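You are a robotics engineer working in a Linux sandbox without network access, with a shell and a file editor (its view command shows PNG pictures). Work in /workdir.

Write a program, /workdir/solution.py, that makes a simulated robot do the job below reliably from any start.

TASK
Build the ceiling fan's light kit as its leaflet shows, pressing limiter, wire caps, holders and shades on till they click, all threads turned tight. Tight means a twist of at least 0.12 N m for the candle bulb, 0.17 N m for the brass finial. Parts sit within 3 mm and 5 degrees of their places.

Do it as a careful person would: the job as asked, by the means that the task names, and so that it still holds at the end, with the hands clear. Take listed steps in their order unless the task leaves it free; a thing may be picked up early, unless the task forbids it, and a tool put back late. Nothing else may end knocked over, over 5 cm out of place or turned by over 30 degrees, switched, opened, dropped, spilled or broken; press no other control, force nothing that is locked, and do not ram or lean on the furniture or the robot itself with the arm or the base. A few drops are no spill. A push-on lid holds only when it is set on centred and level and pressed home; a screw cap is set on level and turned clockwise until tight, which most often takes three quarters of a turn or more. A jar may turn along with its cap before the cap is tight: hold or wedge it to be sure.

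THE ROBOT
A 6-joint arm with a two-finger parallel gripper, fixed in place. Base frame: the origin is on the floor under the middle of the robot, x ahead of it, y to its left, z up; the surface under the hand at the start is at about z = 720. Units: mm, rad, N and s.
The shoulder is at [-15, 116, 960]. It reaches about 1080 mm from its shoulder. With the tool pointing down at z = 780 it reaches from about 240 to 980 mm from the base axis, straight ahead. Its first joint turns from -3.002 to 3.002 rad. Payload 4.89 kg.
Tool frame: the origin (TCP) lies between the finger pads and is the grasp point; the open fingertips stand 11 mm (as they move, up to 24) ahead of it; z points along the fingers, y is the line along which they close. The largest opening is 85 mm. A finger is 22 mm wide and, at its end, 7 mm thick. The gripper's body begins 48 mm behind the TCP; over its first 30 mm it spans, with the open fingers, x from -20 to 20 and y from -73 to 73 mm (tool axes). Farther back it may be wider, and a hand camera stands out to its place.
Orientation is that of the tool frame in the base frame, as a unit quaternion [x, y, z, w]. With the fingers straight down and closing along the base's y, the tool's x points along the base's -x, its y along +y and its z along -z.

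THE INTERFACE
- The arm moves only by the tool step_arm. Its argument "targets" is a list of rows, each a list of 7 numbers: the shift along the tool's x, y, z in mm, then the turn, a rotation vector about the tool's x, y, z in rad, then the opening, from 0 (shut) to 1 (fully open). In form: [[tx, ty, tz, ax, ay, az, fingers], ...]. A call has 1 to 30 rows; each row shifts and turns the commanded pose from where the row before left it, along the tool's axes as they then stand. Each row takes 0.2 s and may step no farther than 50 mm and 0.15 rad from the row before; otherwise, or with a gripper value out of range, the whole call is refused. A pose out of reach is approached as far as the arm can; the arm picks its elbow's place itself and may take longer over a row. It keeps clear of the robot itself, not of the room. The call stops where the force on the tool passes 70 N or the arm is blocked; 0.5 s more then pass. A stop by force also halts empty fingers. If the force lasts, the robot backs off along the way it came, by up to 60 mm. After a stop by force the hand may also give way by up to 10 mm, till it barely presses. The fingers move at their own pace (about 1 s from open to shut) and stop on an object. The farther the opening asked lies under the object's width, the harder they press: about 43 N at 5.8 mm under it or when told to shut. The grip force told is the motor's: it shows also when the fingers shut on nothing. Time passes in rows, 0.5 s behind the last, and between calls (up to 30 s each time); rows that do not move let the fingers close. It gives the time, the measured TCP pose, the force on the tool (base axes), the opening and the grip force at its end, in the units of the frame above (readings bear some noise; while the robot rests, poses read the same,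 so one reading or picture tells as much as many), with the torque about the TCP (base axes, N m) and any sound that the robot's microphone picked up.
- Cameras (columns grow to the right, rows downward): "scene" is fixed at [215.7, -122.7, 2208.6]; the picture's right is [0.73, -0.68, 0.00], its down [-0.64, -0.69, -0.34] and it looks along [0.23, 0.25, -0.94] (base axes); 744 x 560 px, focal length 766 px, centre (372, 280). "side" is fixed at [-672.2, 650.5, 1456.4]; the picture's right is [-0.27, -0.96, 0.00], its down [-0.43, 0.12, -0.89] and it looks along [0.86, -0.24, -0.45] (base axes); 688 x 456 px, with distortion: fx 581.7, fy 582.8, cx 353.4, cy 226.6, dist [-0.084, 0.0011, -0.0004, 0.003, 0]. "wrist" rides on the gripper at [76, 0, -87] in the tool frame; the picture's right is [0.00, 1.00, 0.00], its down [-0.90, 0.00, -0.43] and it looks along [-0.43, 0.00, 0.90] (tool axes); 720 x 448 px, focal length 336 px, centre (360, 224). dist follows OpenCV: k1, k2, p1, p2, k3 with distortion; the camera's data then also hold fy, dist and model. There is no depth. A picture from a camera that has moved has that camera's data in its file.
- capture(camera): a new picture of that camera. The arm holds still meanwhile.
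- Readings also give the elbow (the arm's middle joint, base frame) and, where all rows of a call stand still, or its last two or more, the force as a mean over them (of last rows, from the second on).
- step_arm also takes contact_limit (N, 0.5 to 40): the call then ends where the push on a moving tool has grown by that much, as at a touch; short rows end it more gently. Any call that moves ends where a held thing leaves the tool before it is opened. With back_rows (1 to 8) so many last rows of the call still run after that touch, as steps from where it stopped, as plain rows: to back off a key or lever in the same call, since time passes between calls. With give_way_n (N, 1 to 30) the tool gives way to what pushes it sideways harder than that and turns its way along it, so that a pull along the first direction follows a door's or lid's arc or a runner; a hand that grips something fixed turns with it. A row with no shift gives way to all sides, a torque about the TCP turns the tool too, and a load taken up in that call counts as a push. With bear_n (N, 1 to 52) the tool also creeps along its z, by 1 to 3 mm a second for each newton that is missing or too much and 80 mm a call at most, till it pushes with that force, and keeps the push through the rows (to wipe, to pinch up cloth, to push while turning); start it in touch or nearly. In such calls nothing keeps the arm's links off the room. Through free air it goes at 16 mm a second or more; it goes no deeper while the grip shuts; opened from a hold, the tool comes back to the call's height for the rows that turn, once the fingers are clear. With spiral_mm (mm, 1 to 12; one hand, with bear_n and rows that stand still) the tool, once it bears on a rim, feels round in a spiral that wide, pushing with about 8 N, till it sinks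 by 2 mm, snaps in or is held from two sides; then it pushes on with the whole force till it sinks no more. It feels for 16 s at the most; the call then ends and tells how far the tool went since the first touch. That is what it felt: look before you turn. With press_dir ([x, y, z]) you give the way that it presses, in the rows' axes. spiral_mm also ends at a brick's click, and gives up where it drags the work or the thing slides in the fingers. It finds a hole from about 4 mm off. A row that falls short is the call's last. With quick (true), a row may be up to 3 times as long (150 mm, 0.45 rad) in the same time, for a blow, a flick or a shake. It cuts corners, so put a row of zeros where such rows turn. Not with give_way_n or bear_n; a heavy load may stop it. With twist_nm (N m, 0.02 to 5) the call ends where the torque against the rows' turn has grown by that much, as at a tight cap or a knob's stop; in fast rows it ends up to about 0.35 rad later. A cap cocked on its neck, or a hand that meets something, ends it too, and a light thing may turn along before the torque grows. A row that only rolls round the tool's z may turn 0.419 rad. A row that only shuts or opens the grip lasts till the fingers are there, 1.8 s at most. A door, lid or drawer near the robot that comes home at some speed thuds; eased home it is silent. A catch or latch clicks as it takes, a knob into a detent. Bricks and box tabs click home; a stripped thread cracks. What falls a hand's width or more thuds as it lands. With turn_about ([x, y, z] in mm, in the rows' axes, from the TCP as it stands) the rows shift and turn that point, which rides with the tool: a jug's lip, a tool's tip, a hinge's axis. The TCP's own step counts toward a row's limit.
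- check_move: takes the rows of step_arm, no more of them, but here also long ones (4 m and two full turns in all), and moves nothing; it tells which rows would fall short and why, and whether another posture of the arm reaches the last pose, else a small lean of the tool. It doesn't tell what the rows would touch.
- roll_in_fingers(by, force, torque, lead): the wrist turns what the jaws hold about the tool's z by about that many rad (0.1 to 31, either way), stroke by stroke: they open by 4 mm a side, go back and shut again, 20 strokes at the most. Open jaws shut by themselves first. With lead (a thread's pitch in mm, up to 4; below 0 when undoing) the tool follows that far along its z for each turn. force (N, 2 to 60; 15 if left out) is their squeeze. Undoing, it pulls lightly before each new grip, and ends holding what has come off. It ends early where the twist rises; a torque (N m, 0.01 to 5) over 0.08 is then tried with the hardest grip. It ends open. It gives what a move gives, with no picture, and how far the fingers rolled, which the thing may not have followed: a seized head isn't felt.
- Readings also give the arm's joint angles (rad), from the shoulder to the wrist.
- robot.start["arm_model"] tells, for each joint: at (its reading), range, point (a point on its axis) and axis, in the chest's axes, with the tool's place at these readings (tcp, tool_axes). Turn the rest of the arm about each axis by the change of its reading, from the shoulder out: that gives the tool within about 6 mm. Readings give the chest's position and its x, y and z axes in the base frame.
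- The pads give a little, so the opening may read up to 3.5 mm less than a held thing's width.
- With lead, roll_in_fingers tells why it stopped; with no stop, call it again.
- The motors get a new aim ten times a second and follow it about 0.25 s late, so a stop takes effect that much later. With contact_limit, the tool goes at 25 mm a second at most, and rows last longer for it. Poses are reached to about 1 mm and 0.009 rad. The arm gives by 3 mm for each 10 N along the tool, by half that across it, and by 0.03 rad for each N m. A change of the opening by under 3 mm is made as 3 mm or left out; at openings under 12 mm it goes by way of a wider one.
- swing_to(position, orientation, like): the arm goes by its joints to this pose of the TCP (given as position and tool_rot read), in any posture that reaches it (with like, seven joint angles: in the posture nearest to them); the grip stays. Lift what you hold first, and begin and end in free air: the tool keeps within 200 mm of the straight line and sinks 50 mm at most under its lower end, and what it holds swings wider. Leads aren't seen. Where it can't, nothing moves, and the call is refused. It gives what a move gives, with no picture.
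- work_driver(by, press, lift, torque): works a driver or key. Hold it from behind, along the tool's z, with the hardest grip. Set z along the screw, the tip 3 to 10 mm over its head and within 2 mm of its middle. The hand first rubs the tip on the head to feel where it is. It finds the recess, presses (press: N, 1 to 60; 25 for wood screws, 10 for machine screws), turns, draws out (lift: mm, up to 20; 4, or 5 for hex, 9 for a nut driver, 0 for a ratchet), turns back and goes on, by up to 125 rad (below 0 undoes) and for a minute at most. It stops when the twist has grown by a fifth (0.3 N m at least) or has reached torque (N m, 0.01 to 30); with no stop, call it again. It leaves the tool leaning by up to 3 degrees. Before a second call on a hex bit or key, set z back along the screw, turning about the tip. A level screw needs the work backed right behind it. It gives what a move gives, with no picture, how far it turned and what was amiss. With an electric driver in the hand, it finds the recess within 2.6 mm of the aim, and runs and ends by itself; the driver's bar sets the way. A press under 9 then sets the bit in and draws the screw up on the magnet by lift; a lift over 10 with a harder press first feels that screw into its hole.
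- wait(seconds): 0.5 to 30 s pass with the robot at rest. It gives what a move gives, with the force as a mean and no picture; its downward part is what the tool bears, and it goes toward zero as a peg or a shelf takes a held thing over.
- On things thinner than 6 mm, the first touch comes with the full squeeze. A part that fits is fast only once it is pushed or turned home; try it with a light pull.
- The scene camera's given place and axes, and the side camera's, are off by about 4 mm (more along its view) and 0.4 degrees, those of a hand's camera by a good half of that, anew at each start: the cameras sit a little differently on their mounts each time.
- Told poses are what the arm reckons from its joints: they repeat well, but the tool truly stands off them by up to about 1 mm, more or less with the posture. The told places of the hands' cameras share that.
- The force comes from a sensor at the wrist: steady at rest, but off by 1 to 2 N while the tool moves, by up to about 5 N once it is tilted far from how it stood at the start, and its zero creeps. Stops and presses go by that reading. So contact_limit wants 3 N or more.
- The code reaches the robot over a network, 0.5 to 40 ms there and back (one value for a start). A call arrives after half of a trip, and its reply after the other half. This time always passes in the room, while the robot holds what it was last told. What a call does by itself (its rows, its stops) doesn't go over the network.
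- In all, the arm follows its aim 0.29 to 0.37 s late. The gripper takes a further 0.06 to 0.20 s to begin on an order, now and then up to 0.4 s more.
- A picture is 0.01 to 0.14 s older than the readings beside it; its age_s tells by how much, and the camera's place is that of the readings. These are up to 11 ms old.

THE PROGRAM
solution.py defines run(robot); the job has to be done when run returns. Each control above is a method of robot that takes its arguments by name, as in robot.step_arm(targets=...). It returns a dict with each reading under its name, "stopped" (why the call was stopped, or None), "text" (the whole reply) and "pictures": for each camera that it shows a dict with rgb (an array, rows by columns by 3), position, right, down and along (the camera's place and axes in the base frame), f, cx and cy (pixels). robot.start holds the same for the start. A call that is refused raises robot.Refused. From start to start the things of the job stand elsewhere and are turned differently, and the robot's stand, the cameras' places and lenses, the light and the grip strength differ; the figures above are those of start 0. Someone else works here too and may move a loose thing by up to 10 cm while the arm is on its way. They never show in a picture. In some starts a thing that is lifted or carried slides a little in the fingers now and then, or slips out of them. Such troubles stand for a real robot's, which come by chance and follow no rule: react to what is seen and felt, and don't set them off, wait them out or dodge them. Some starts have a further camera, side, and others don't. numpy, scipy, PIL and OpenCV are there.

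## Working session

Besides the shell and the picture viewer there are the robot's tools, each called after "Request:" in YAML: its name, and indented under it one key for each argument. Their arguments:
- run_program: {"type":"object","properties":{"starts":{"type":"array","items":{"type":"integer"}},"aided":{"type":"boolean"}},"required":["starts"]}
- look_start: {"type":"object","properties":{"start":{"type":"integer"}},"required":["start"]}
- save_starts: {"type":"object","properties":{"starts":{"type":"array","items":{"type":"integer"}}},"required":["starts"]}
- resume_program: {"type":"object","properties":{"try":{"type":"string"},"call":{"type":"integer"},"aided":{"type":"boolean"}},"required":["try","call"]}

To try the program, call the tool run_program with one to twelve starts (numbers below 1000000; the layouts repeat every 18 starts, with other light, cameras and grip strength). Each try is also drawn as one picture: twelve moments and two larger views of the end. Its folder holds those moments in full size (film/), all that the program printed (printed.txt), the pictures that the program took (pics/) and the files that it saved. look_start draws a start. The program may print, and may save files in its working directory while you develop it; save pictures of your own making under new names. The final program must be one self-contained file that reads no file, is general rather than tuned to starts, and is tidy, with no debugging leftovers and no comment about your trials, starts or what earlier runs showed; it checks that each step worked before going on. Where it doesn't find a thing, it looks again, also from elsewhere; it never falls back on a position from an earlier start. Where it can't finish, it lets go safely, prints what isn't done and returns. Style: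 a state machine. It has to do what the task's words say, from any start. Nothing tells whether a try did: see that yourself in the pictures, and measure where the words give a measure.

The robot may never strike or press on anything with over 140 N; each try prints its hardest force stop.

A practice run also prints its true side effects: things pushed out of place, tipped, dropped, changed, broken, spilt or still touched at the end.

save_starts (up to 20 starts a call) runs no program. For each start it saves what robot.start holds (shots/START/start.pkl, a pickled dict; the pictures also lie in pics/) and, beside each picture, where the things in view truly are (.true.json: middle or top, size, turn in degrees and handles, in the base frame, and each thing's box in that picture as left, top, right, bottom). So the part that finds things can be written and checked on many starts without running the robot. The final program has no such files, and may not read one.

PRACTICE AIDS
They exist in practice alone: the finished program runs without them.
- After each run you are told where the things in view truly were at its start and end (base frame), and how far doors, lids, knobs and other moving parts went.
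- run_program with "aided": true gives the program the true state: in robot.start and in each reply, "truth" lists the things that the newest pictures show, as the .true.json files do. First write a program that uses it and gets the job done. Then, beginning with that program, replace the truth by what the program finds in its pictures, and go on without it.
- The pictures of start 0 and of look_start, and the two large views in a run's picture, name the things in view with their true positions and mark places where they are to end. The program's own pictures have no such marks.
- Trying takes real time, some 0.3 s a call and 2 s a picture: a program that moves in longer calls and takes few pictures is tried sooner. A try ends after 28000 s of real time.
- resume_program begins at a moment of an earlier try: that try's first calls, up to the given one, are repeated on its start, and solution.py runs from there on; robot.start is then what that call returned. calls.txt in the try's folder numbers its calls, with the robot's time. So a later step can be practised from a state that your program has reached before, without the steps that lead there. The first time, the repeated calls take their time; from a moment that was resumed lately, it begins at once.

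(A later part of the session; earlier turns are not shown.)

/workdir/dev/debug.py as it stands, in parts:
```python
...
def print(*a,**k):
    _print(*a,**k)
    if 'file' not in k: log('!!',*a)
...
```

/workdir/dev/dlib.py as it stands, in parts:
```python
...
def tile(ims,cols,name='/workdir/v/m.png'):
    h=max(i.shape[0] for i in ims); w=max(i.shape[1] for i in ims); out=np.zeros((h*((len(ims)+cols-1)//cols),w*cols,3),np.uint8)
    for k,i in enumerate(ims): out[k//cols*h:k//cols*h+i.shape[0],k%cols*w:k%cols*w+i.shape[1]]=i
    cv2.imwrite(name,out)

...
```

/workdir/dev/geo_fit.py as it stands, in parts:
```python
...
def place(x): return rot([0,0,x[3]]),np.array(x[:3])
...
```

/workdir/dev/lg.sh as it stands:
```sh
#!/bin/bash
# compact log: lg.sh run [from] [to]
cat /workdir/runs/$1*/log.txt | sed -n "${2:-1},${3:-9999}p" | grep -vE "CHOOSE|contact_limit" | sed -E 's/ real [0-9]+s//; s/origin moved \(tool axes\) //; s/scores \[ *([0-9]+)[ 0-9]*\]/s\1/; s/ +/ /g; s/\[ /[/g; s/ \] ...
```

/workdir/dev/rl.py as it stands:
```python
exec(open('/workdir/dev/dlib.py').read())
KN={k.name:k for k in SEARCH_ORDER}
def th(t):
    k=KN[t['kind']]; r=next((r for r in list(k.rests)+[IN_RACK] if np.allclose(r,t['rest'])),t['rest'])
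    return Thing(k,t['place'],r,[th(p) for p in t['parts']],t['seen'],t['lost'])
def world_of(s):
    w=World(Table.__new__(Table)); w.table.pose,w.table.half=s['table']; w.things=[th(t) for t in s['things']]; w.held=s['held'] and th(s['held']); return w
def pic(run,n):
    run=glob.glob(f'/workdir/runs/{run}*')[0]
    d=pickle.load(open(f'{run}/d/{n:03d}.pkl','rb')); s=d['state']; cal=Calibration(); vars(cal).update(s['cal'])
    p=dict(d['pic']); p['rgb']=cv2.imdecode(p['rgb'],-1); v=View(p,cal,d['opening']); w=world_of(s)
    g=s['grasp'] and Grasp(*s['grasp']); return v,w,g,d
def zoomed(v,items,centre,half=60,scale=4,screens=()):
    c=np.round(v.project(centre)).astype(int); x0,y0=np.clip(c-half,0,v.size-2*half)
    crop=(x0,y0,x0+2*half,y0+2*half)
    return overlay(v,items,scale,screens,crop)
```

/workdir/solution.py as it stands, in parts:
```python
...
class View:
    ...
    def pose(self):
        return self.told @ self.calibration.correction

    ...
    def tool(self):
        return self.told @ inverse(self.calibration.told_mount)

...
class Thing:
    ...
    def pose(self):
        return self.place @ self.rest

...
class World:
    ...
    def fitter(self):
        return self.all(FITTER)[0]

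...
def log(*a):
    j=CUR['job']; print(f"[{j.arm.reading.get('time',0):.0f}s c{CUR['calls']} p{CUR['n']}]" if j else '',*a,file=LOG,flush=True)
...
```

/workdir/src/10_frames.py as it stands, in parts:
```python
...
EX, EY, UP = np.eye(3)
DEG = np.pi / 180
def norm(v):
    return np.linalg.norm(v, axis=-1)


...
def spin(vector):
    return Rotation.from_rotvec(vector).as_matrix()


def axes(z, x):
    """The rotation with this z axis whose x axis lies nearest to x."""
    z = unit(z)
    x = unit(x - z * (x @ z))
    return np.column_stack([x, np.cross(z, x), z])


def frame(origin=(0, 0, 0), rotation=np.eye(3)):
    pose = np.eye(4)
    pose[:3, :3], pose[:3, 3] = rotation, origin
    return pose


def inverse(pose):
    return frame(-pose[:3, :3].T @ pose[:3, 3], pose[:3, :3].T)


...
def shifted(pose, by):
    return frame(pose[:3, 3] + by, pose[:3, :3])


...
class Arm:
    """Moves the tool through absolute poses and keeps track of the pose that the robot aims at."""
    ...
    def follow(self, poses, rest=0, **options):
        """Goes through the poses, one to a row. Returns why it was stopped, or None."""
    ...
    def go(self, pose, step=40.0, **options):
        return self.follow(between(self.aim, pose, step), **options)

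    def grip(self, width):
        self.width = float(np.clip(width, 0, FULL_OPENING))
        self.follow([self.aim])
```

```bash
cd /workdir; dev/lg.sh 030 141 400 | grep -vE "BIAS|FETCH|CARRY"
```

```text
c457 p38 saw fitter [-0.4 -0.8 0.3 0. 0.1 0.2] score 0.46 n1097 te [-0.4 0.5 -1.] tilt 0/0
c457 p38 other shade moved [331.1 449.6 768.6] [312. 304.5 768.3] score 0.67 n300
c460 p38 feel short 9.2 F [1.5, 0.9, 3.0]
c461 p38 {'bear_n': 11} [521.8, 436.8, 862.3] F [0.8, 1.6, -1.7] o 33.9 
c464 p38 SCREW bulb
c467 p39 saw fitter [0.3 -0.1 0.3 -0.2 0 0.] score 0.63 n1197 te [-0.7 -0.6 -1.2] tilt 0/0
c467 p39 part off home [0. -0.1 7.5] tilt 0.1 [0.85, 0.91, 0.92, 0.9] 97 te [-1. -0.4 -1.] tilt 0/0
c470 p40 saw fitter [0 0.3 -0.2 0. 0.1 0.] score 0.66 n1048 te [-0.7 -0.9 -1.] tilt 0/0
c472 p40 feel short 0.9 F [0.5, 0.8, 0.2]
c473 p40 roll_in_fingers {'by': 12.566370614359172, 'force': 15, 'torque': 0.08, 'lead': 2.5} [520.6, 424.5, 866.8] F [0.5, 0.1, 0.6] o 50.1 fingers rolled: 12.566 | stro
c474 p40 roll_in_fingers {'by': 12.566370614359172, 'force': 15, 'torque': 0.08, 'lead': 2.5} [520.8, 424.3, 865.3] F [0.1, 0.6, -0.2] o 50.1 fingers rolled: 5.934 | stro
c477 p40 {'bear_n': 15} [520.9, 424.4, 865.5] F [-3.0, -1.5, 15.7] o 33.3 
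c482 p40 twists [-0.01, -0.01, 0.0, 0.14, 0.15, 0.17, 0.18, 0.18] True
c484 p40 CHECK bulb
c486 p41 saw fitter [0.2 0 0.2 0.1 -0.2 -0.2] score 0.54 n919 te [-0.6 0.2 -1.2] tilt 0/0
c486 p41 part off home [0.1 -0.1 -1.] tilt 0.4 [0.92, 0.9, 0.86, 0.75] 92 te [-1.4 -0.6 0.3] tilt 0/0
c486 p41 plan bulb [685.1 15. 738.2] seat w 34 lean 26
c488 p42 saw bulb [0.4 -0.3 0.4 0.1 0.1 0] score 0.83 n93 te [-1.5 0.3 -0.6] tilt 95/95
c491 p43 saw bulb [-0.3 0.4 0.2 0.1 0.1 0.1] score 0.79 n141 te [-1.2 0 -0.8] tilt 95/95
c493 p43 feel short 0.3 F [0.4, -0.2, -0.5]
c496 p43 in hand: [0. -0.5 -0.2 0.3 -0.1 -0.1] s70 115 te [-0.8 -0.1 0.2] tilt 95/95
c499 p44 in hand: [0 -0.1 -1.9 0.5 2. 0.3] s56 116 te [0.5 -0.3 0.7] tilt 0/2
c499 p45 saw fitter [-0.2 -0.8 -0.4 -0.2 0.2 0.2] score 0.59 n546 te [-0.7 0.7 -0.8] tilt 0/0
c501 p45 INSERT bulb
c502 p45 in hand: [1.3 -0.4 -1.9 0.6 2.5 0.] s54 119 te [0.2 1. 0.6] tilt 2/3
c502 p46 saw fitter [-0.1 0.7 0.2 0.2 -0.1 -0.3] score 0.43 n1163 te [-0.5 0.2 -1.] tilt 0/0
c504 p46 in hand: [-0.3 0.1 0.5 0.1 -0.7 0.2] s50 120 te [0.5 0.9 1.1] tilt 5/1
c504 p47 saw fitter [0.1 0.3 0. 0. 0. 0] score 0.43 n1183 te [-0.6 -0.1 -1.] tilt 0/0
c507 p47 feel short 12.3 F [1.4, 1.3, 1.6]
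c508 p47 {'bear_n': 11} [506.7, 187.7, 871.0] F [1.1, 0.7, 10.1] o 33.9 
c512 p47 feel short 12.5 F [2.3, 0.7, 1.9]
c513 p47 {'bear_n': 11} [506.0, 189.5, 871.3] F [2.1, 0.9, 9.8] o 33.9 
c517 p47 feel short 7.4 F [2.7, -0.7, 2.2]
c518 p47 {'bear_n': 11} [506.5, 185.9, 861.4] F [2.5, 0.4, 1.3] o 33.9 
c521 p47 SCREW bulb
c523 p48 saw fitter [0.4 -1.2 0.5 0.3 -0.1 0.1] score 0.64 n1082 te [-0.8 0.5 -1.5] tilt 0/0
c523 p48 other shade LOST [312. 304.5 768.3] [312. 304.5 768.3] score 0.03 n193
c523 p48 part off home [0.1 0 6.2] tilt 0.7 [0.73, 0.79, 0.79, 0.77] 93 te [-1.3 0 0.3] tilt 0/0
c526 p49 saw fitter [-0.4 -0.5 -0.1 -0.3 0.1 0] score 0.64 n854 te [-0.6 0.6 -1.3] tilt 0/0
c526 p49 other shade moved [312. 304.5 768.3] [332. 449.3 769.2] score 0.03 n193
c528 p49 feel short 1.0 F [-0.2, 0.6, 0.3]
c529 p49 roll_in_fingers {'by': 12.566370614359172, 'force': 15, 'torque': 0.08, 'lead': 2.5} [503.7, 199.5, 866.4] F [0.1, 0.3, -0.4] o 49.3 fingers rolled: 12.566 | str
c530 p49 roll_in_fingers {'by': 12.566370614359172, 'force': 15, 'torque': 0.08, 'lead': 2.5} [503.6, 199.7, 865.2] F [0.6, 0.3, -0.2] o 50.1 fingers rolled: 5.707 | stro
c533 p49 {'bear_n': 15} [503.7, 199.7, 865.4] F [-2.6, -0.3, 15.1] o 33.3 
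c538 p49 twists [-0.01, 0.01, 0.05, 0.16, 0.15, 0.18, 0.19, 0.0] True
c540 p49 CHECK bulb
c542 p50 saw fitter [-0.2 -0.1 0.4 0.1 0.3 -0.1] score 0.52 n813 te [-0.8 -0.2 -1.8] tilt 0/0
c542 p50 part off home [-0.1 -0.2 -0.9] tilt 0.4 [0.86, 0.85, 0.81, 0.73] 94 te [-0.8 0.6 -0.4] tilt 0/0
c542 p50 plan bulb [650.1 213.2 738.4] handy w 11 lean 0
c544 p51 saw bulb [0.2 -0.3 0. 0. 0. -0.3] score 0.82 n81 te [-1.3 0.1 -0.4] tilt 95/95
c547 p52 saw bulb [-0.2 -0.1 -0.2 0. 0. 0.1] score 0.86 n150 te [-1.2 0.2 -0.2] tilt 95/95
c549 p52 feel short -0.6 F [0.1, 0.6, 0.2]
c552 p52 in hand: [0.2 0.7 1. -0.5 0.6 -0.4] s91 154 te [1.5 0.4 0.3] tilt 95/94
c553 p53 PARK bulb
c555 p53 in hand: [0.2 0.7 1. -0.6 0.6 -0.1] s88 155 te [0.8 0.3 0.7] tilt 95/94
c558 p54 feel short 1.7 F [0.3, 0.3, 0.6]
c560 p54 plan bulb [775. 218.1 738.2] seat w 34 lean 44
c563 p55 saw bulb [-4. 4.1 0.1 0 0. -4.2] score 0.83 n69 te [-1.1 0.9 -2.3] tilt 94/95
c566 p56 saw bulb [-0.7 -0.1 -0.9 -0.1 0.1 0.2] score 0.81 n139 te [-0.5 0.9 -1.4] tilt 94/95
c568 p56 feel short -0.1 F [0.7, 0.5, -0.6]
c571 p56 in hand: [-1. 0.3 1. -0.1 -0.3 -0.1] s61 99 te [-0.8 -0.4 0.4] tilt 94/95
c574 p57 in hand: [-6. 1.4 7.3 -2.1 -10.2 -1.] s42 100 te [0.6 -0.5 -0.7] tilt 0/10
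c574 p58 saw fitter [0.3 1. -0.4 0.1 -0.4 -0.1] score 0.56 n954 te [-0.6 -0.9 -1.4] tilt 0/0
c576 p58 INSERT bulb
c577 p58 in hand: [-0.5 -0.8 1.4 1.2 -1.3 1.1] s57 90 te [-0.1 -0.1 -0.6] tilt 10/1
c577 p59 saw fitter [0.1 -0.5 0.3 -0.1 -0.1 0.2] score 0.55 n1052 te [-0.7 -0.6 -1.7] tilt 0/0
c579 p59 in hand: [-0.4 0.4 0.4 -0.3 -0.6 0.1] s50 90 te [0. -0.3 -0.8] tilt 11/1
c579 p60 saw fitter [0.2 -0.2 0. 0. 0 0] score 0.54 n1042 te [-0.8 -0.3 -1.7] tilt 0/0
c582 p60 feel short 10.9 F [0.6, -0.4, -0.6]
c583 p60 {'bear_n': 11} [393.1, 326.0, 877.5] F [3.0, -2.6, 9.6] o 31.9 
c587 p60 feel short 11.1 F [0.8, -0.8, -0.1]
c588 p60 {'bear_n': 11} [393.9, 325.1, 877.6] F [0.3, -2.8, 10.5] o 31.9 
c592 p60 feel short 11.3 F [0.8, -0.7, 0.0]
c593 p60 {'bear_n': 11} [390.8, 327.6, 877.9] F [0.5, -2.7, 10.6] o 31.9 
c597 p60 feel short 11.4 F [0.2, -0.5, -0.2]
c598 p60 {'bear_n': 11} [393.2, 327.1, 878.0] F [-0.3, -2.1, 10.7] o 31.9 
c602 p60 feel short 11.3 F [0.3, -0.5, -0.6]
c603 p60 {'bear_n': 11} [391.5, 325.4, 877.8] F [1.6, -1.2, 11.8] o 31.9 
c607 p60 feel short 10.8 F [0.6, -0.8, 0.2]
c608 p60 {'bear_n': 11} [395.9, 323.3, 877.0] F [2.0, -1.0, 10.6] o 31.9 
c612 p60 feel short 9.9 F [0.2, -1.1, -0.3]
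c613 p60 {'bear_n': 11} [386.9, 328.9, 869.1] F [-4.7, 2.3, 2.8] o 31.9 
c616 p60 SCREW bulb
c618 p61 saw fitter [-0.2 -0.2 0.1 -0.2 0.1 -0.1] score 0.53 n884 te [-0.8 -0.4 -1.7] tilt 0/0
c618 p61 part off home [0.1 -0.1 -0.8] tilt 0.4 [0.21, 0.18, 0.19, 0.2] 92 te [-6.1 31. -112.2] tilt 94/0
c618 p61 !! bulb: it is not on its seat
c618 p61 RECOVER bulb
c618 p61 SEARCH bulb
c638 p71 NEW bulb [181.1 969.3 738.2]
c638 p71 other bulb LOST [181.1 969.3 738.2] [181.1 969.3 738.2] score 0.23 n46
c638 p71 plan shade [330.7 449.6 769.3] aside w 6 lean 24
c640 p72 saw shade [0.2 -0.2 -0.4 0 0.1 0] score 0.77 n288 te [-1. -0.4 -0.9] tilt 0/0
c643 p73 saw shade [-0.2 -0.1 -0.1 -0.1 0 2.3] score 0.78 n371 te [-0.8 -0.4 -0.8] tilt 0/0
c645 p73 feel short 0.2 F [0.2, 0.5, 0.4]
c648 p73 in hand: [0 0.1 0.4 -0.3 0.1 0.1] s78 346 te [1.2 -0.3 0.7] tilt 0/0
c649 p74 PARK bulb
c651 p74 in hand: [-0.1 0.2 0.5 -0.4 0. 0.1] s79 347 te [1.4 0.2 0.7] tilt 0/0
c654 p75 feel short 1.2 F [0.3, 0.2, 0.0]
c656 p75 plan bulb [395.5 351.4 737.6] handy w 11 lean 25
c658 p76 saw bulb [0.1 0.7 0.7 0.1 -0.1 0] score 0.84 n59 te [-0.5 -1.1 -2.3] tilt 94/95
c661 p77 saw bulb [-0.1 0.3 -0.7 0. 0 0.2] score 0.82 n146 te [-0.5 -1.4 -1.6] tilt 94/95
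c663 p77 feel short -0.6 F [0.2, -0.6, -0.2]
c666 p77 in hand: [-0.4 -0.1 2.8 0.4 1.1 -1.3] s56 150 te [1.3 0.2 1.1] tilt 94/93
c667 p78 PARK bulb
c669 p78 in hand: [-0.7 -0.1 3.5 0.5 0.8 -1.2] s83 140 te [1. 0.7 0.] tilt 95/94
c671 p79 feel short 0.5 F [-0.3, -0.6, 2.0]
c673 p79 plan bulb [774.1 260.8 738.2] seat w 34 lean 44
c676 p80 saw bulb [0.3 0.7 0.1 0 0. 0.9] score 0.83 n68 te [-1.3 0.4 -2.3] tilt 94/95
c679 p81 saw bulb [-0.5 -0.9 -1.1 -0.1 0. -0.2] score 0.84 n140 te [-0.9 1.3 -1.2] tilt 94/95
c681 p81 feel short -0.4 F [1.1, 0.2, 0.0]
c684 p81 in hand: [-0.5 0.3 0.6 -0.2 0.1 0.1] s62 104 te [-0.9 -1.2 0.8] tilt 94/95
c687 p82 in hand: [-1.1 0.6 1.9 -0.2 -2.2 0.9] s53 101 te [0.7 -0.3 0.7] tilt 1/3
c687 p83 saw fitter LOST score 0.34 n845 te [-2.5 -8.5 -1.1] tilt 0/0
c687 p83 !! bulb: the fitter is not where it was
c687 p83 RECOVER bulb
c687 p83 SEARCH bulb
c689 p83 in hand: [-1. 0.3 2.1 -0.2 -1.2 0] s63 101 te [0.7 0.4 -0.2] tilt 51/48
c689 p84 other fitter moved [512.5 311.5 792.1] [511.1 303.2 792.4] score 0.34 n845
c691 p84 in hand: [0.5 0. -1. 0.2 1.1 0.3] s61 108 te [0.8 0.2 -0.2] tilt 3/1
c691 p85 saw fitter [-0.7 0.5 0.4 0. 0.3 -0.1] score 0.55 n985 te [-0.8 -0.6 -1.8] tilt 0/0
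c693 p85 INSERT bulb
c694 p85 in hand: [-0.2 0.1 0.2 -0.1 -0.2 0.1] s55 101 te [0.7 -0.5 0.2] tilt 2/0
c694 p86 saw fitter [-0.3 -0.3 0.2 0 0. 0.2] score 0.44 n1090 te [-0.5 -0.3 -2.1] tilt 0/0
c697 p86 feel short 1.6 F [0.6, -1.6, -1.4]
c699 p86 SCREW bulb
c701 p87 saw fitter [0.9 -0.5 -0.7 -0.1 -0.3 0.1] score 0.55 n994 te [-1. 0.1 -1.4] tilt 0/0
c701 p87 part off home [0. -0.2 4.5] tilt 1.3 [0.6, 0.66, 0.63, 0.61] 92 te [-1.7 0.6 2.1] tilt 0/1
c704 p88 saw fitter [0.2 0.8 -0.5 0.2 0.4 0.2] score 0.61 n763 te [-1.7 -0.5 -0.8] tilt 0/0
c706 p88 feel short 1.0 F [0.3, -0.3, -0.3]
c707 p88 roll_in_fingers {'by': 12.566370614359172, 'force': 15, 'torque': 0.08, 'lead': 2.5} [398.1, 299.0, 864.2] F [-0.1, -0.2, -0.7] o 46.5 fingers rolled: 12.566 | s
c708 p88 roll_in_fingers {'by': 12.566370614359172, 'force': 15, 'torque': 0.08, 'lead': 2.5} [398.9, 299.1, 862.6] F [0.0, -0.1, -0.9] o 47.6 fingers rolled: 5.48 | stro
c711 p88 {'bear_n': 15} [398.9, 299.1, 862.7] F [-3.6, -1.5, 15.3] o 32.5 
c718 p88 twists [-0.01, 0.0, -0.02, 0.13, 0.14, 0.16, 0.16, 0.18, 0.18, 0.17] True
c720 p88 CHECK bulb
c723 p89 saw fitter [-0.1 -0.6 0.7 0 -0.6 -0.4] score 0.60 n978 te [-1.8 0. -1.5] tilt 0/1
c723 p89 part off home [0 0. -0.2] tilt 0.5 [0.83, 0.81, 0.74, 0.65] 56 te [-0.5 -0.3 0.2] tilt 0/1
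c723 p89 plan shade [285.1 403.6 768.5] seat w 6 lean 24
c725 p90 saw shade [0.4 -0.1 0.1 0 -0.2 0] score 0.78 n284 te [-1.3 -0.5 -0.6] tilt 0/0
c728 p91 saw shade [-0.1 0. -0.3 -0.1 -0.1 -1.3] score 0.75 n369 te [-1.2 -0.6 -0.3] tilt 0/0
c730 p91 feel short 0.8 F [0.4, 0.0, 0.9]
c733 p91 in hand: [0.1 -0.7 0.2 -0.4 0.3 -0.1] s75 345 te [0.8 0.7 1.1] tilt 1/0
c736 p92 in hand: [0.1 -0.7 0.3 -0.4 0.2 0.2] s66 365 te [-0.7 -0.6 0.3] tilt 0/1
c736 p93 saw fitter [-1.8 -0.3 -0.6 -0.2 0.8 -0.2] score 0.63 n401 te [-1.1 0 -0.9] tilt 0/0
c738 p93 INSERT shade
c739 p93 in hand: [0.1 -0.1 -0.1 0. 0. 0] s66 366 te [-0.2 0. 0.4] tilt 0/0
c739 p94 saw fitter [0.4 0.4 0.1 0.1 0 0] score 0.64 n362 te [-1.4 -0.3 -1.] tilt 0/0
c743 p94 feel short 13.0 F [0.2, -0.6, -0.1]
c744 p94 {'bear_n': 11} [633.2, 355.4, 894.1] F [1.3, 1.1, 9.0] o 3.1 
c745 p94 !! shade: it does not go into its seat
c745 p94 RECOVER shade
c746 p94 {} [631.9, 353.8, 1006.1] F [-0.4, -0.6, -1.4] o 3.1 heard: pop
c748 p94 in hand: [0.6 0.1 0.1 0. 0.3 0.2] s66 363 te [-0.4 -0.6 0.7] tilt 0/0
c748 p95 saw fitter [-0.2 0.6 -0.3 0 0 -0.5] score 0.50 n406 te [-1.1 0.1 -0.7] tilt 0/0
c750 p95 INSERT shade
c751 p95 in hand: [0.1 -0.2 -0.3 0.1 0. 0] s67 363 te [-0.3 -0.1 0.3] tilt 0/0
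c751 p96 saw fitter [0.3 0. 0.1 0. -0.2 0.1] score 0.47 n364 te [-1.2 0.1 -0.8] tilt 0/0
c755 p96 feel short 15.9 F [0.1, -0.5, 0.3]
c756 p96 {'bear_n': 11} [634.1, 355.2, 895.1] F [0.7, 1.5, 7.8] o 3.1 
c757 p96 !! shade: it does not go into its seat
c757 p96 RECOVER shade
c760 p96 in hand: [-0.1 0.2 0.3 -0.1 -0.1 0.] s66 364 te [-0.2 -0.8 -0.2] tilt 1/1
c760 p97 saw fitter [-0.3 -0.4 -0.1 -0.1 0.1 -0.1] score 0.50 n431 te [-1.1 0.5 -0.7] tilt 0/0
c762 p97 INSERT shade
c763 p97 in hand: [0.1 -0.1 -0.1 0. 0. 0.] s66 363 te [-0.7 0.2 0.1] tilt 1/1
c763 p98 saw fitter [-4.4 -0.2 -0.2 -0.7 0 -1.5] score 0.53 n368 te [3.3 -0.2 -0.5] tilt 0/1
c765 p98 in hand: [-0.1 0.1 0.2 0 0 0.] s66 364 te [-0.1 0.2 0.7] tilt 1/1
c765 p99 saw fitter [-0.1 0.1 0.2 0.2 0.2 -0.1] score 0.52 n380 te [3.1 -0.1 -0.7] tilt 0/1
c769 p99 feel short 21.0 F [0.1, -0.1, 0.6]
c770 p99 {'bear_n': 11} [632.3, 352.8, 900.8] F [-1.2, 1.9, 9.3] o 3.1 
c774 p99 feel short 21.3 F [3.6, 0.5, -0.9]
c775 p99 {'bear_n': 11} [630.8, 352.5, 901.2] F [3.2, 0.9, 10.2] o 3.1 
c779 p99 feel short 21.5 F [1.4, 1.6, -0.4]
c779 p99 !! shade: it does not go into its seat
c779 p99 RECOVER shade
c779 p99 DEV STOP
c779 p99 END real 1414
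```

```bash
cd /workdir; cat > dev/t11.py <<'EOF'
exec(open('/workdir/dev/rl.py').read())
ims=[]
for n in (6,31,33,93,94,95,96,97,98,99):
    v,w,g,d=pic('030',n)
    print(n,[(t['name'][:9],t['centre'],t['tilt'],t['yaw']) for t in d['truth'] if t['name'] in('shade holder','glass shade','fan light fitter') and norm(np.array(t['centre'][:2])-(620,305))<(130 if 'fitter' in t['name'] else 30)])
    if n in (94,96,98,33): ims.append(v.rgb[...,::-1])
tile(ims,2)
EOF
python3 dev/t11.py; grep -E "c74[2-6] " runs/030_start0/log.txt | cut -c1-250
```

```text
6 [('fan light', [511.0, 313.0, 791.0], 0, -48.0), ('shade hol', [623.0, 306.0, 796.0], 0, 105.0)]
31 [('fan light', [512.0, 313.0, 791.0], 0, -49.0), ('shade hol', [623.0, 305.0, 796.0], 0, 105.0)]
33 [('fan light', [512.0, 313.0, 791.0], 0, -49.0), ('shade hol', [624.0, 304.0, 796.0], 0, 104.0)]
93 [('fan light', [509.0, 303.0, 791.0], 0, -43.0), ('shade hol', [621.0, 307.0, 796.0], 0, 110.0), ('glass sha', [621.0, 307.0, 965.0], 0, 62.0)]
94 [('fan light', [509.0, 303.0, 791.0], 0, -43.0), ('shade hol', [621.0, 307.0, 796.0], 0, 110.0), ('glass sha', [622.0, 306.0, 948.0], 0, 62.0)]
95 [('fan light', [509.0, 304.0, 791.0], 0, -44.0), ('shade hol', [619.0, 308.0, 810.0], 18, 114.0), ('glass sha', [623.0, 307.0, 962.0], 0, 63.0)]
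96 [('fan light', [509.0, 304.0, 791.0], 0, -44.0), ('shade hol', [619.0, 308.0, 810.0], 18, 114.0), ('glass sha', [623.0, 307.0, 948.0], 0, 62.0)]
97 [('fan light', [509.0, 304.0, 791.0], 0, -44.0), ('shade hol', [621.0, 307.0, 810.0], 0, 117.0), ('glass sha', [622.0, 307.0, 963.0], 1, 62.0)]
98 [('fan light', [509.0, 304.0, 791.0], 0, -44.0), ('shade hol', [621.0, 307.0, 810.0], 0, 117.0), ('glass sha', [622.0, 306.0, 948.0], 1, 62.0)]
99 [('fan light', [509.0, 304.0, 791.0], 0, -44.0), ('shade hol', [621.0, 307.0, 810.0], 0, 117.0), ('glass sha', [618.0, 305.0, 947.0], 1, 60.0)]
[1823s c742 p94]    step_arm {'contact_limit': 4} [632.7, 354.9, 894.6] F [0.5, -0.8, 0.1] o 3.1 stopped in row 6: the force on the tool changed by as much as was asked; 
[1826s c743 p94]    feel short 13.0 F [0.2, -0.6, -0.1]
[1826s c744 p94]    step_arm {'bear_n': 11} [633.2, 355.4, 894.1] F [1.3, 1.1, 9.0] o 3.1 
[1828s c745 p94] !! shade: it does not go into its seat
[1828s c745 p94] RECOVER shade real 1311s
[1828s c746 p94]    step_arm {} [631.9, 353.8, 1006.1] F [-0.4, -0.6, -1.4] o 3.1 heard: pop
[1831s c746 p94] CARRY shade real 1317s
```

View /workdir/v/m.png

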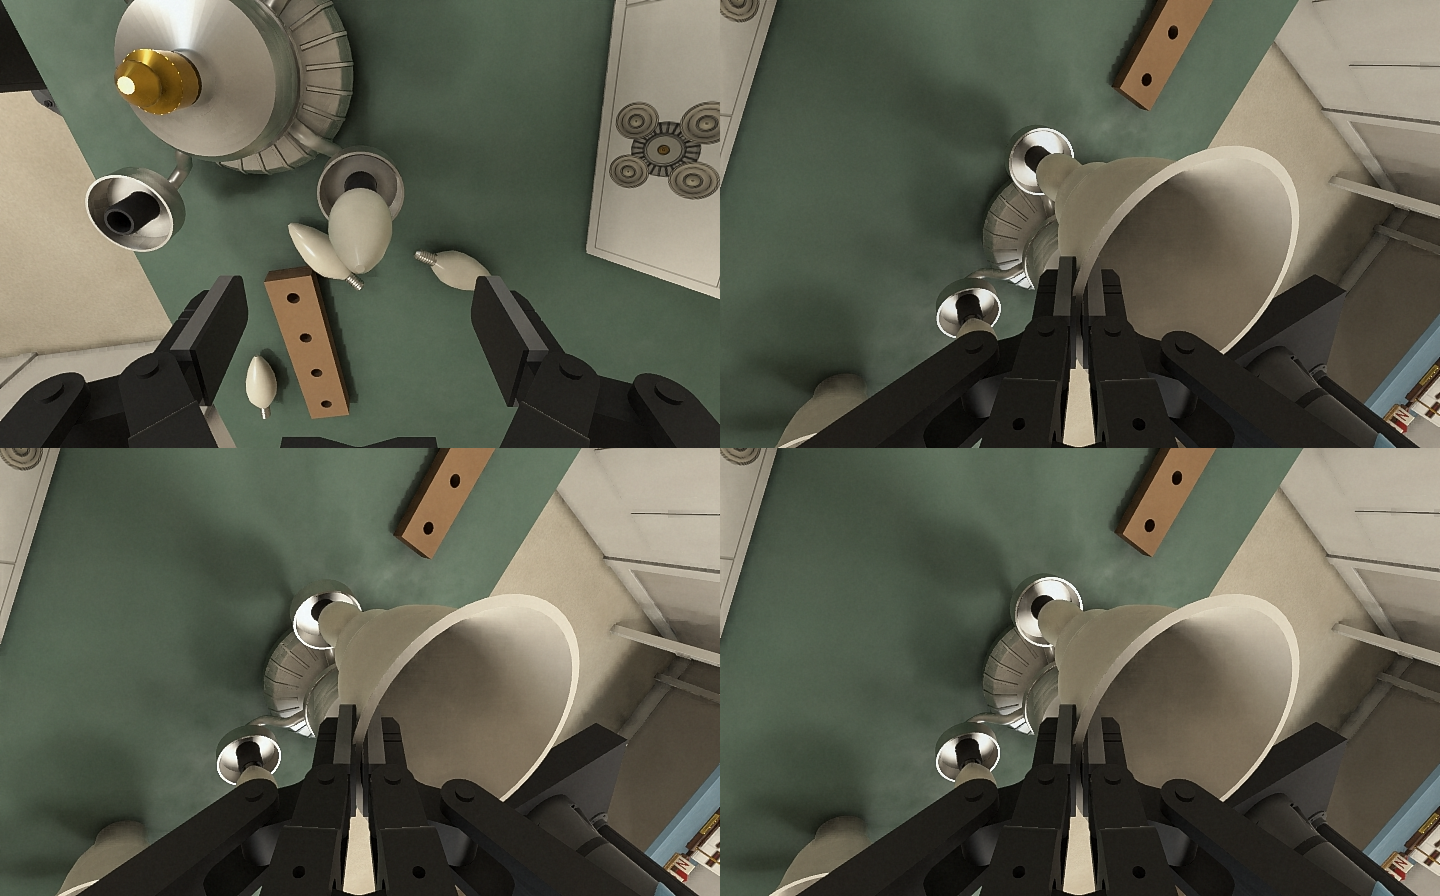

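```bash
cd /workdir
python3 - <<'EOF'
exec(open('/workdir/dev/rl.py').read())
v,w,g,d=pic('030',94)
open('/workdir/dev/e30.py','w').write(f'''
G=np.array({g.tool.tolist()}); F=np.array({w.fitter.place.tolist()})
def run(robot):
    np.set_printoptions(precision=1,suppress=True,linewidth=200)
    arm=Arm(robot); arm.width=0; out=open('log.txt','w'); P0=arm.pose@inverse(G); z0=F[2,3]
    def at(z,yaw=0,dx=0,dy=0): return frame((P0[0,3]+dx,P0[1,3]+dy,z0+z),spin(UP*yaw*DEG)@P0[:3,:3])@G
    def z(): return (arm.pose@inverse(G))[2,3]-z0
    def tr(): return [(t['name'][:7],t['centre'],t['tilt'],t['yaw']) for t in robot.capture(camera='wrist')['truth'] if t['name'] in('shade holder','glass shade') and norm(np.array(t['centre'][:2])-(620,305))<30]
    print(P0[:3,3],tr(),file=out,flush=True)
    arm.go(at(90),step=5,contact_limit=4); print('down',z(),arm.reading['force'],file=out,flush=True)
    for yaw,dx,dy in [(0,0,0),(0,-1.2,1),(0,1.5,0),(0,-2.5,0),(0,0,2.5),(0,0,-1.5)]+[(y,-1,0.7) for y in (-5,-10,-15,-20,-25,-30,5,10,15,20)]:
        arm.go(at(90,yaw,dx,dy),step=5,rest=1)
        s=arm.go(at(68,yaw,dx,dy),step=1.0,contact_limit=3); r=arm.reading; zz=z(); t=tr()
        arm.go(at(90,yaw,dx,dy),step=2)
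        print(yaw,dx,dy,'z %.1f'%zz,r['force'],r['wrist_torque'],t,arm.reading['text'].partition('heard')[2][:12],file=out,flush=True)
''')
EOF
cat src/10_frames.py dev/e30.py > solution.py; sed -n 738,742p runs/030_start0/calls.txt
```

```text
738 1814.7 s step_arm
739 1814.7 s capture
740 1816.3 s step_arm
741 1823.0 s step_arm
742 1824.7 s step_arm
```

Request:
resume_program:
  try: "030_start0"
  call: 740
  aided: true

```text
start 0: the program ran to its end; ended at 1901 s after 66 calls; force stops 0; side effects: lk shade2 is still touched; picture: runs/031_start0/film.png
truly, at the start (base frame, mm): fan light fitter middle [511.0, 313.0, 791.0], turned -49.0 degrees; hub cover middle [853.0, 213.0, 747.0], turned 170.0 degrees; shade holder middle [558.0, 105.0, 730.0], turned -49.0 degrees; candle bulb middle [645.0, 464.0, 738.0], turned 163.0 degrees; glass shade middle [304.0, 694.0, 768.0], turned -138.0 degrees; shade holder middle [609.0, -7.0, 730.0], turned -41.0 degrees; candle bulb middle [649.0, 213.0, 738.0], turned 171.0 degrees; glass shade middle [414.0, 591.0, 768.0], turned 175.0 degrees; shade holder middle [858.0, -130.0, 730.0], turned -92.0 degrees; candle bulb middle [759.0, 275.0, 738.0], turned 9.0 degrees; glass shade middle [330.0, 449.0, 768.0], turned -42.0 degrees; shade holder middle [888.0, 43.0, 730.0], turned 15.0 degrees; candle bulb middle [684.0, 15.0, 738.0], turned 127.0 degrees; glass shade middle [216.0, 565.0, 768.0], turned 152.0 degrees; wire cap middle [409.0, 211.0, 727.0], turned 26.0 degrees; wire cap middle [441.0, 189.0, 727.0], turned 64.0 degrees
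truly, at the end (base frame, mm): fan light fitter middle [509.0, 302.0, 791.0], turned -44.0 degrees; hub cover middle [509.0, 303.0, 821.0], turned -166.0 degrees; shade holder middle [621.0, 305.0, 804.0], turned 106.0 degrees; candle bulb middle [621.0, 305.0, 848.0], turned -50.0 degrees; glass shade middle [304.0, 694.0, 768.0], turned -138.0 degrees; shade holder middle [506.0, 414.0, 796.0], turned 9.0 degrees; candle bulb middle [397.0, 300.0, 848.0], turned -73.0 degrees; glass shade middle [414.0, 591.0, 768.0], turned 175.0 degrees; shade holder middle [397.0, 299.0, 797.0], turned -155.0 degrees; candle bulb middle [506.0, 414.0, 848.0], turned 84.0 degrees; glass shade middle [621.0, 306.0, 857.0], turned 82.0 degrees; shade holder middle [511.0, 190.0, 797.0], turned -17.0 degrees; candle bulb middle [511.0, 190.0, 848.0], turned -78.0 degrees; glass shade middle [216.0, 565.0, 768.0], turned 152.0 degrees; brass finial middle [509.0, 302.0, 865.0], turned -172.0 degrees; light kit leaflet middle [775.0, 576.0, 853.0], turned -44.0 degrees
```

```bash
cd /workdir; cut -c1-220 runs/031_start0/log.txt
```

```text
[621.8 305.9 900.7] [('shade h', [621.0, 307.0, 796.0], 0, 110.0), ('glass s', [622.0, 306.0, 948.0], 0, 62.0)]
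down 91.06632534485482 [-0.3, -1.0, -0.9]
0 0 0 z 80.9 [0.6, -0.5, 0.2] [0.13, 0.05, -0.02] [('shade h', [621.0, 307.0, 796.0], 0, 110.0), ('glass s', [621.0, 307.0, 849.0], 1, 62.0)] 
0 -1.2 1 z 88.0 [1.1, 1.5, -4.4] [0.45, -0.31, 0.02] [('shade h', [622.0, 310.0, 799.0], 6, 111.0), ('glass s', [622.0, 309.0, 855.0], 1, 62.0)] 
0 1.5 0 z 87.3 [0.8, 1.5, -3.3] [0.43, -0.21, -0.05] [('shade h', [622.0, 308.0, 799.0], 6, 110.0), ('glass s', [622.0, 307.0, 855.0], 1, 62.0)] 
0 -2.5 0 z 88.5 [1.7, 1.5, -5.2] [0.54, -0.29, 0.0] [('shade h', [622.0, 309.0, 799.0], 6, 111.0), ('glass s', [621.0, 308.0, 856.0], 2, 63.0)] 
0 0 2.5 z 87.1 [0.0, 0.4, -1.0] [0.3, -0.01, -0.02] [('shade h', [621.0, 308.0, 799.0], 6, 110.0), ('glass s', [621.0, 308.0, 855.0], 0, 62.0)] 
0 0 -1.5 z 90.3 [-0.8, -0.9, -2.2] [0.19, -0.08, -0.01] [('shade h', [621.0, 305.0, 803.0], 7, 110.0), ('glass s', [622.0, 305.0, 858.0], 1, 62.0)] 
-5 -1 0.7 z 78.7 [-0.1, -0.7, -1.0] [0.17, -0.05, -0.03] [('shade h', [621.0, 305.0, 803.0], 6, 107.0), ('glass s', [621.0, 306.0, 847.0], 1, 57.0)] 
-10 -1 0.7 z 89.7 [-0.3, -0.6, 0.1] [0.06, -0.04, -0.02] [('shade h', [621.0, 305.0, 803.0], 6, 107.0), ('glass s', [621.0, 307.0, 858.0], 1, 52.0)] 
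-15 -1 0.7 z 89.8 [-0.5, -0.3, 0.3] [0.11, -0.07, -0.01] [('shade h', [621.0, 305.0, 803.0], 5, 102.0), ('glass s', [621.0, 306.0, 858.0], 1, 47.0)] 
-20 -1 0.7 z 78.5 [0.1, -0.3, 0.8] [0.06, -0.04, 0.01] [('shade h', [621.0, 305.0, 803.0], 5, 102.0), ('glass s', [621.0, 306.0, 847.0], 1, 42.0)] 
-25 -1 0.7 z 77.2 [-0.1, -0.4, 0.3] [0.07, -0.05, 0.0] [('shade h', [621.0, 305.0, 803.0], 3, 101.0), ('glass s', [621.0, 306.0, 845.0], 1, 37.0)] 
-30 -1 0.7 z 77.5 [-0.1, -0.1, 0.5] [0.06, -0.06, 0.0] [('shade h', [621.0, 305.0, 803.0], 3, 101.0), ('glass s', [621.0, 306.0, 846.0], 1, 32.0)] 
5 -1 0.7 z 77.2 [0.0, -0.5, 0.3] [0.06, -0.01, 0.0] [('shade h', [621.0, 305.0, 803.0], 3, 101.0), ('glass s', [621.0, 306.0, 845.0], 1, 67.0)] 
10 -1 0.7 z 77.4 [-0.2, -0.3, 0.0] [0.03, -0.01, 0.0] [('shade h', [621.0, 305.0, 803.0], 3, 101.0), ('glass s', [621.0, 307.0, 846.0], 1, 72.0)] 
15 -1 0.7 z 85.8 [0.6, -0.7, -2.7] [0.17, 0.0, 0.0] [('shade h', [621.0, 305.0, 803.0], 4, 101.0), ('glass s', [622.0, 307.0, 854.0], 1, 77.0)] 
20 -1 0.7 z 85.5 [0.5, -0.6, -2.1] [0.02, -0.11, 0.01] [('shade h', [621.0, 305.0, 803.0], 4, 106.0), ('glass s', [622.0, 307.0, 854.0], 1, 82.0)] 
```

```bash
cd /workdir; python3 - <<'EOF'
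s=open('/workdir/dev/e30.py').read()
i=s.index("    for yaw,dx,dy in")
open('/workdir/dev/e31.py','w').write(s[:i]+'''    def pr(tag,t=False): r=arm.reading; P=arm.pose@inverse(G); print(tag,'z %.1f'%z(),P[:2,3]-P0[:2,3],r['force'],r['wrist_torque'],r['opening'],tr() if t else '',r['text'].partition('heard')[2][:12],r['stopped'] and 'STOP',file=out,flush=True)
    yaw,dx,dy=CASE
    arm.go(at(88,yaw,dx,dy),step=5,rest=1); pr('over',True)
    for zz in np.arange(86,69,-1.0):
        arm.follow([at(zz,yaw,dx,dy)]); pr(zz)
        if arm.reading['force'][2]>9: break
    pr('end',True)
    arm.follow([arm.pose]); arm.grip(17); pr('released',True)
    arm.go(shifted(arm.aim,-arm.aim[:3,2]*35),step=10); arm.go(shifted(arm.aim,UP*40)); pr('away',True)
    arm.width=85; x=arm.pose[:3,0]; top=frame((P0[0,3]+dx,P0[1,3]+dy,z0+71+94.7+11+60),axes(-UP,x)); arm.go(top,rest=2); pr('top',True)
    arm.go(shifted(top,-UP*66),step=2,contact_limit=4); print('touch',arm.pose[2,3]-z0-11-94.7,file=out)
    for f in (12,24,32,39,45):
        arm.follow([],rest=5,bear_n=f); arm.aim=shifted(arm.pose,-UP*f*.3); print(f,arm.pose[2,3]-z0-11-94.7,arm.reading['force'],arm.reading['text'].partition('heard')[2][:12],tr(),file=out)
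        if 'snap' in arm.reading['text']: break
    arm.go(shifted(arm.pose,UP*40),step=10); pr('fin',True)
''')
EOF
cat src/10_frames.py dev/e31.py > solution.py; echo 'CASE=(0,0,0)' >> solution.py
```

```text
(no output)
```

Request:
resume_program:
  try: "030_start0"
  call: 740
  aided: true

```text
start 0: the program ran to its end; ended at 1850 s after 31 calls; force stops 0; side effects: none; picture: runs/032_start0/film.png
truly, at the start (base frame, mm): fan light fitter middle [511.0, 313.0, 791.0], turned -49.0 degrees; hub cover middle [853.0, 213.0, 747.0], turned 170.0 degrees; shade holder middle [558.0, 105.0, 730.0], turned -49.0 degrees; candle bulb middle [645.0, 464.0, 738.0], turned 163.0 degrees; glass shade middle [304.0, 694.0, 768.0], turned -138.0 degrees; shade holder middle [609.0, -7.0, 730.0], turned -41.0 degrees; candle bulb middle [649.0, 213.0, 738.0], turned 171.0 degrees; glass shade middle [414.0, 591.0, 768.0], turned 175.0 degrees; shade holder middle [858.0, -130.0, 730.0], turned -92.0 degrees; candle bulb middle [759.0, 275.0, 738.0], turned 9.0 degrees; glass shade middle [330.0, 449.0, 768.0], turned -42.0 degrees; shade holder middle [888.0, 43.0, 730.0], turned 15.0 degrees; candle bulb middle [684.0, 15.0, 738.0], turned 127.0 degrees; glass shade middle [216.0, 565.0, 768.0], turned 152.0 degrees; wire cap middle [409.0, 211.0, 727.0], turned 26.0 degrees; wire cap middle [441.0, 189.0, 727.0], turned 64.0 degrees
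truly, at the end (base frame, mm): fan light fitter middle [510.0, 303.0, 791.0], turned -43.0 degrees; hub cover middle [510.0, 304.0, 821.0], turned -166.0 degrees; shade holder middle [621.0, 307.0, 796.0], turned 110.0 degrees; candle bulb middle [621.0, 307.0, 848.0], turned -50.0 degrees; glass shade middle [304.0, 694.0, 768.0], turned -138.0 degrees; shade holder middle [506.0, 415.0, 796.0], turned 9.0 degrees; candle bulb middle [398.0, 299.0, 848.0], turned -73.0 degrees; glass shade middle [414.0, 591.0, 768.0], turned 175.0 degrees; shade holder middle [398.0, 299.0, 797.0], turned -155.0 degrees; candle bulb middle [506.0, 415.0, 848.0], turned 85.0 degrees; glass shade middle [621.0, 307.0, 838.0], turned 63.0 degrees; shade holder middle [513.0, 191.0, 797.0], turned -16.0 degrees; candle bulb middle [513.0, 191.0, 848.0], turned -78.0 degrees; glass shade middle [216.0, 565.0, 768.0], turned 152.0 degrees; brass finial middle [510.0, 303.0, 865.0], turned -172.0 degrees; bulb holder middle [704.0, 96.0, 730.0], turned -45.0 degrees
```

```bash
cd /workdir; cut -c1-220 runs/032_start0/log.txt
```

```text
[621.8 305.9 900.7] [('shade h', [621.0, 307.0, 796.0], 0, 110.0), ('glass s', [622.0, 306.0, 948.0], 0, 62.0)]
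down 90.4663253448548 [-0.4, -0.3, -1.0]
over z 88.9 [-0.3  0.2] [-0.2, -0.5, -1.2] [0.11, -0.05, 0.0] 3.1 [('shade h', [621.0, 307.0, 796.0], 0, 110.0), ('glass s', [621.0, 306.0, 857.0], 0, 62.0)]  None
86.0 z 86.4 [-0.5  0. ] [0.1, -0.6, -1.2] [0.15, -0.02, -0.02] 3.1   None
85.0 z 85.0 [-0.5  0.1] [0.4, -0.4, -1.2] [0.11, 0.01, -0.03] 3.1   None
84.0 z 84.7 [-0.4  0.1] [0.1, -0.4, -1.2] [0.11, -0.03, -0.01] 3.1   None
83.0 z 83.3 [-0.5  0. ] [-0.1, -0.5, -1.0] [0.13, -0.04, -0.02] 3.1   None
82.0 z 81.7 [-0.1  0. ] [-0.3, -0.3, -0.9] [0.13, -0.07, -0.01] 3.1   None
81.0 z 81.4 [-0.1  0. ] [0.0, -0.3, -1.1] [0.11, -0.03, -0.02] 3.1   None
80.0 z 80.6 [-0.2  0.4] [0.3, 0.6, 0.6] [0.09, -0.05, -0.01] 3.1   None
79.0 z 80.4 [-0.2  0.4] [0.0, 0.9, 2.1] [0.02, -0.08, 0.03] 3.1   None
78.0 z 80.2 [-0.1  0.5] [1.1, 2.4, 4.7] [-0.03, -0.09, 0.04] 3.1   None
77.0 z 79.8 [0.2 0.9] [1.0, 5.0, 9.5] [-0.2, 0.12, -0.03] 3.1   None
end z 79.8 [0.2 0.9] [1.0, 5.0, 9.5] [-0.2, 0.12, -0.03] 3.1 [('shade h', [621.0, 307.0, 796.0], 0, 110.0), ('glass s', [622.0, 307.0, 848.0], 1, 62.0)]  None
released z 80.0 [-0.1  0.6] [0.1, -0.1, 0.4] [0.08, -0.03, -0.01] 16.8 [('shade h', [621.0, 307.0, 796.0], 0, 110.0), ('glass s', [622.0, 309.0, 847.0], 5, 62.0)]  None
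away z 147.3 [ 3.  12.8] [-0.5, -0.4, 0.1] [0.04, -0.1, 0.0] 16.8 [('shade h', [621.0, 307.0, 796.0], 0, 110.0), ('glass s', [621.0, 307.0, 839.0], 0, 63.0)]  None
top z 131.7 [-0.4 -7.6] [0.1, 0.8, -0.5] [-0.11, 0.04, -0.01] 85.1 [('shade h', [621.0, 307.0, 796.0], 0, 110.0), ('glass s', [621.0, 307.0, 839.0], 0, 63.0)]  None
touch 69.6421876310067
12 65.94218763100666 [-1.3, -0.5, 12.4]  [('shade h', [621.0, 307.0, 796.0], 0, 110.0), ('glass s', [622.0, 306.0, 839.0], 0, 63.0)]
24 64.6421876310067 [-3.9, 0.1, 23.2] : snap [('shade h', [622.0, 307.0, 796.0], 0, 110.0), ('glass s', [622.0, 307.0, 838.0], 0, 63.0)]
fin z 87.3 [-0.7 -6.8] [-0.2, -0.1, -0.6] [0.02, -0.02, 0.0] 85.1 [('shade h', [621.0, 307.0, 796.0], 0, 110.0), ('glass s', [621.0, 307.0, 838.0], 0, 63.0)]  STOP
```

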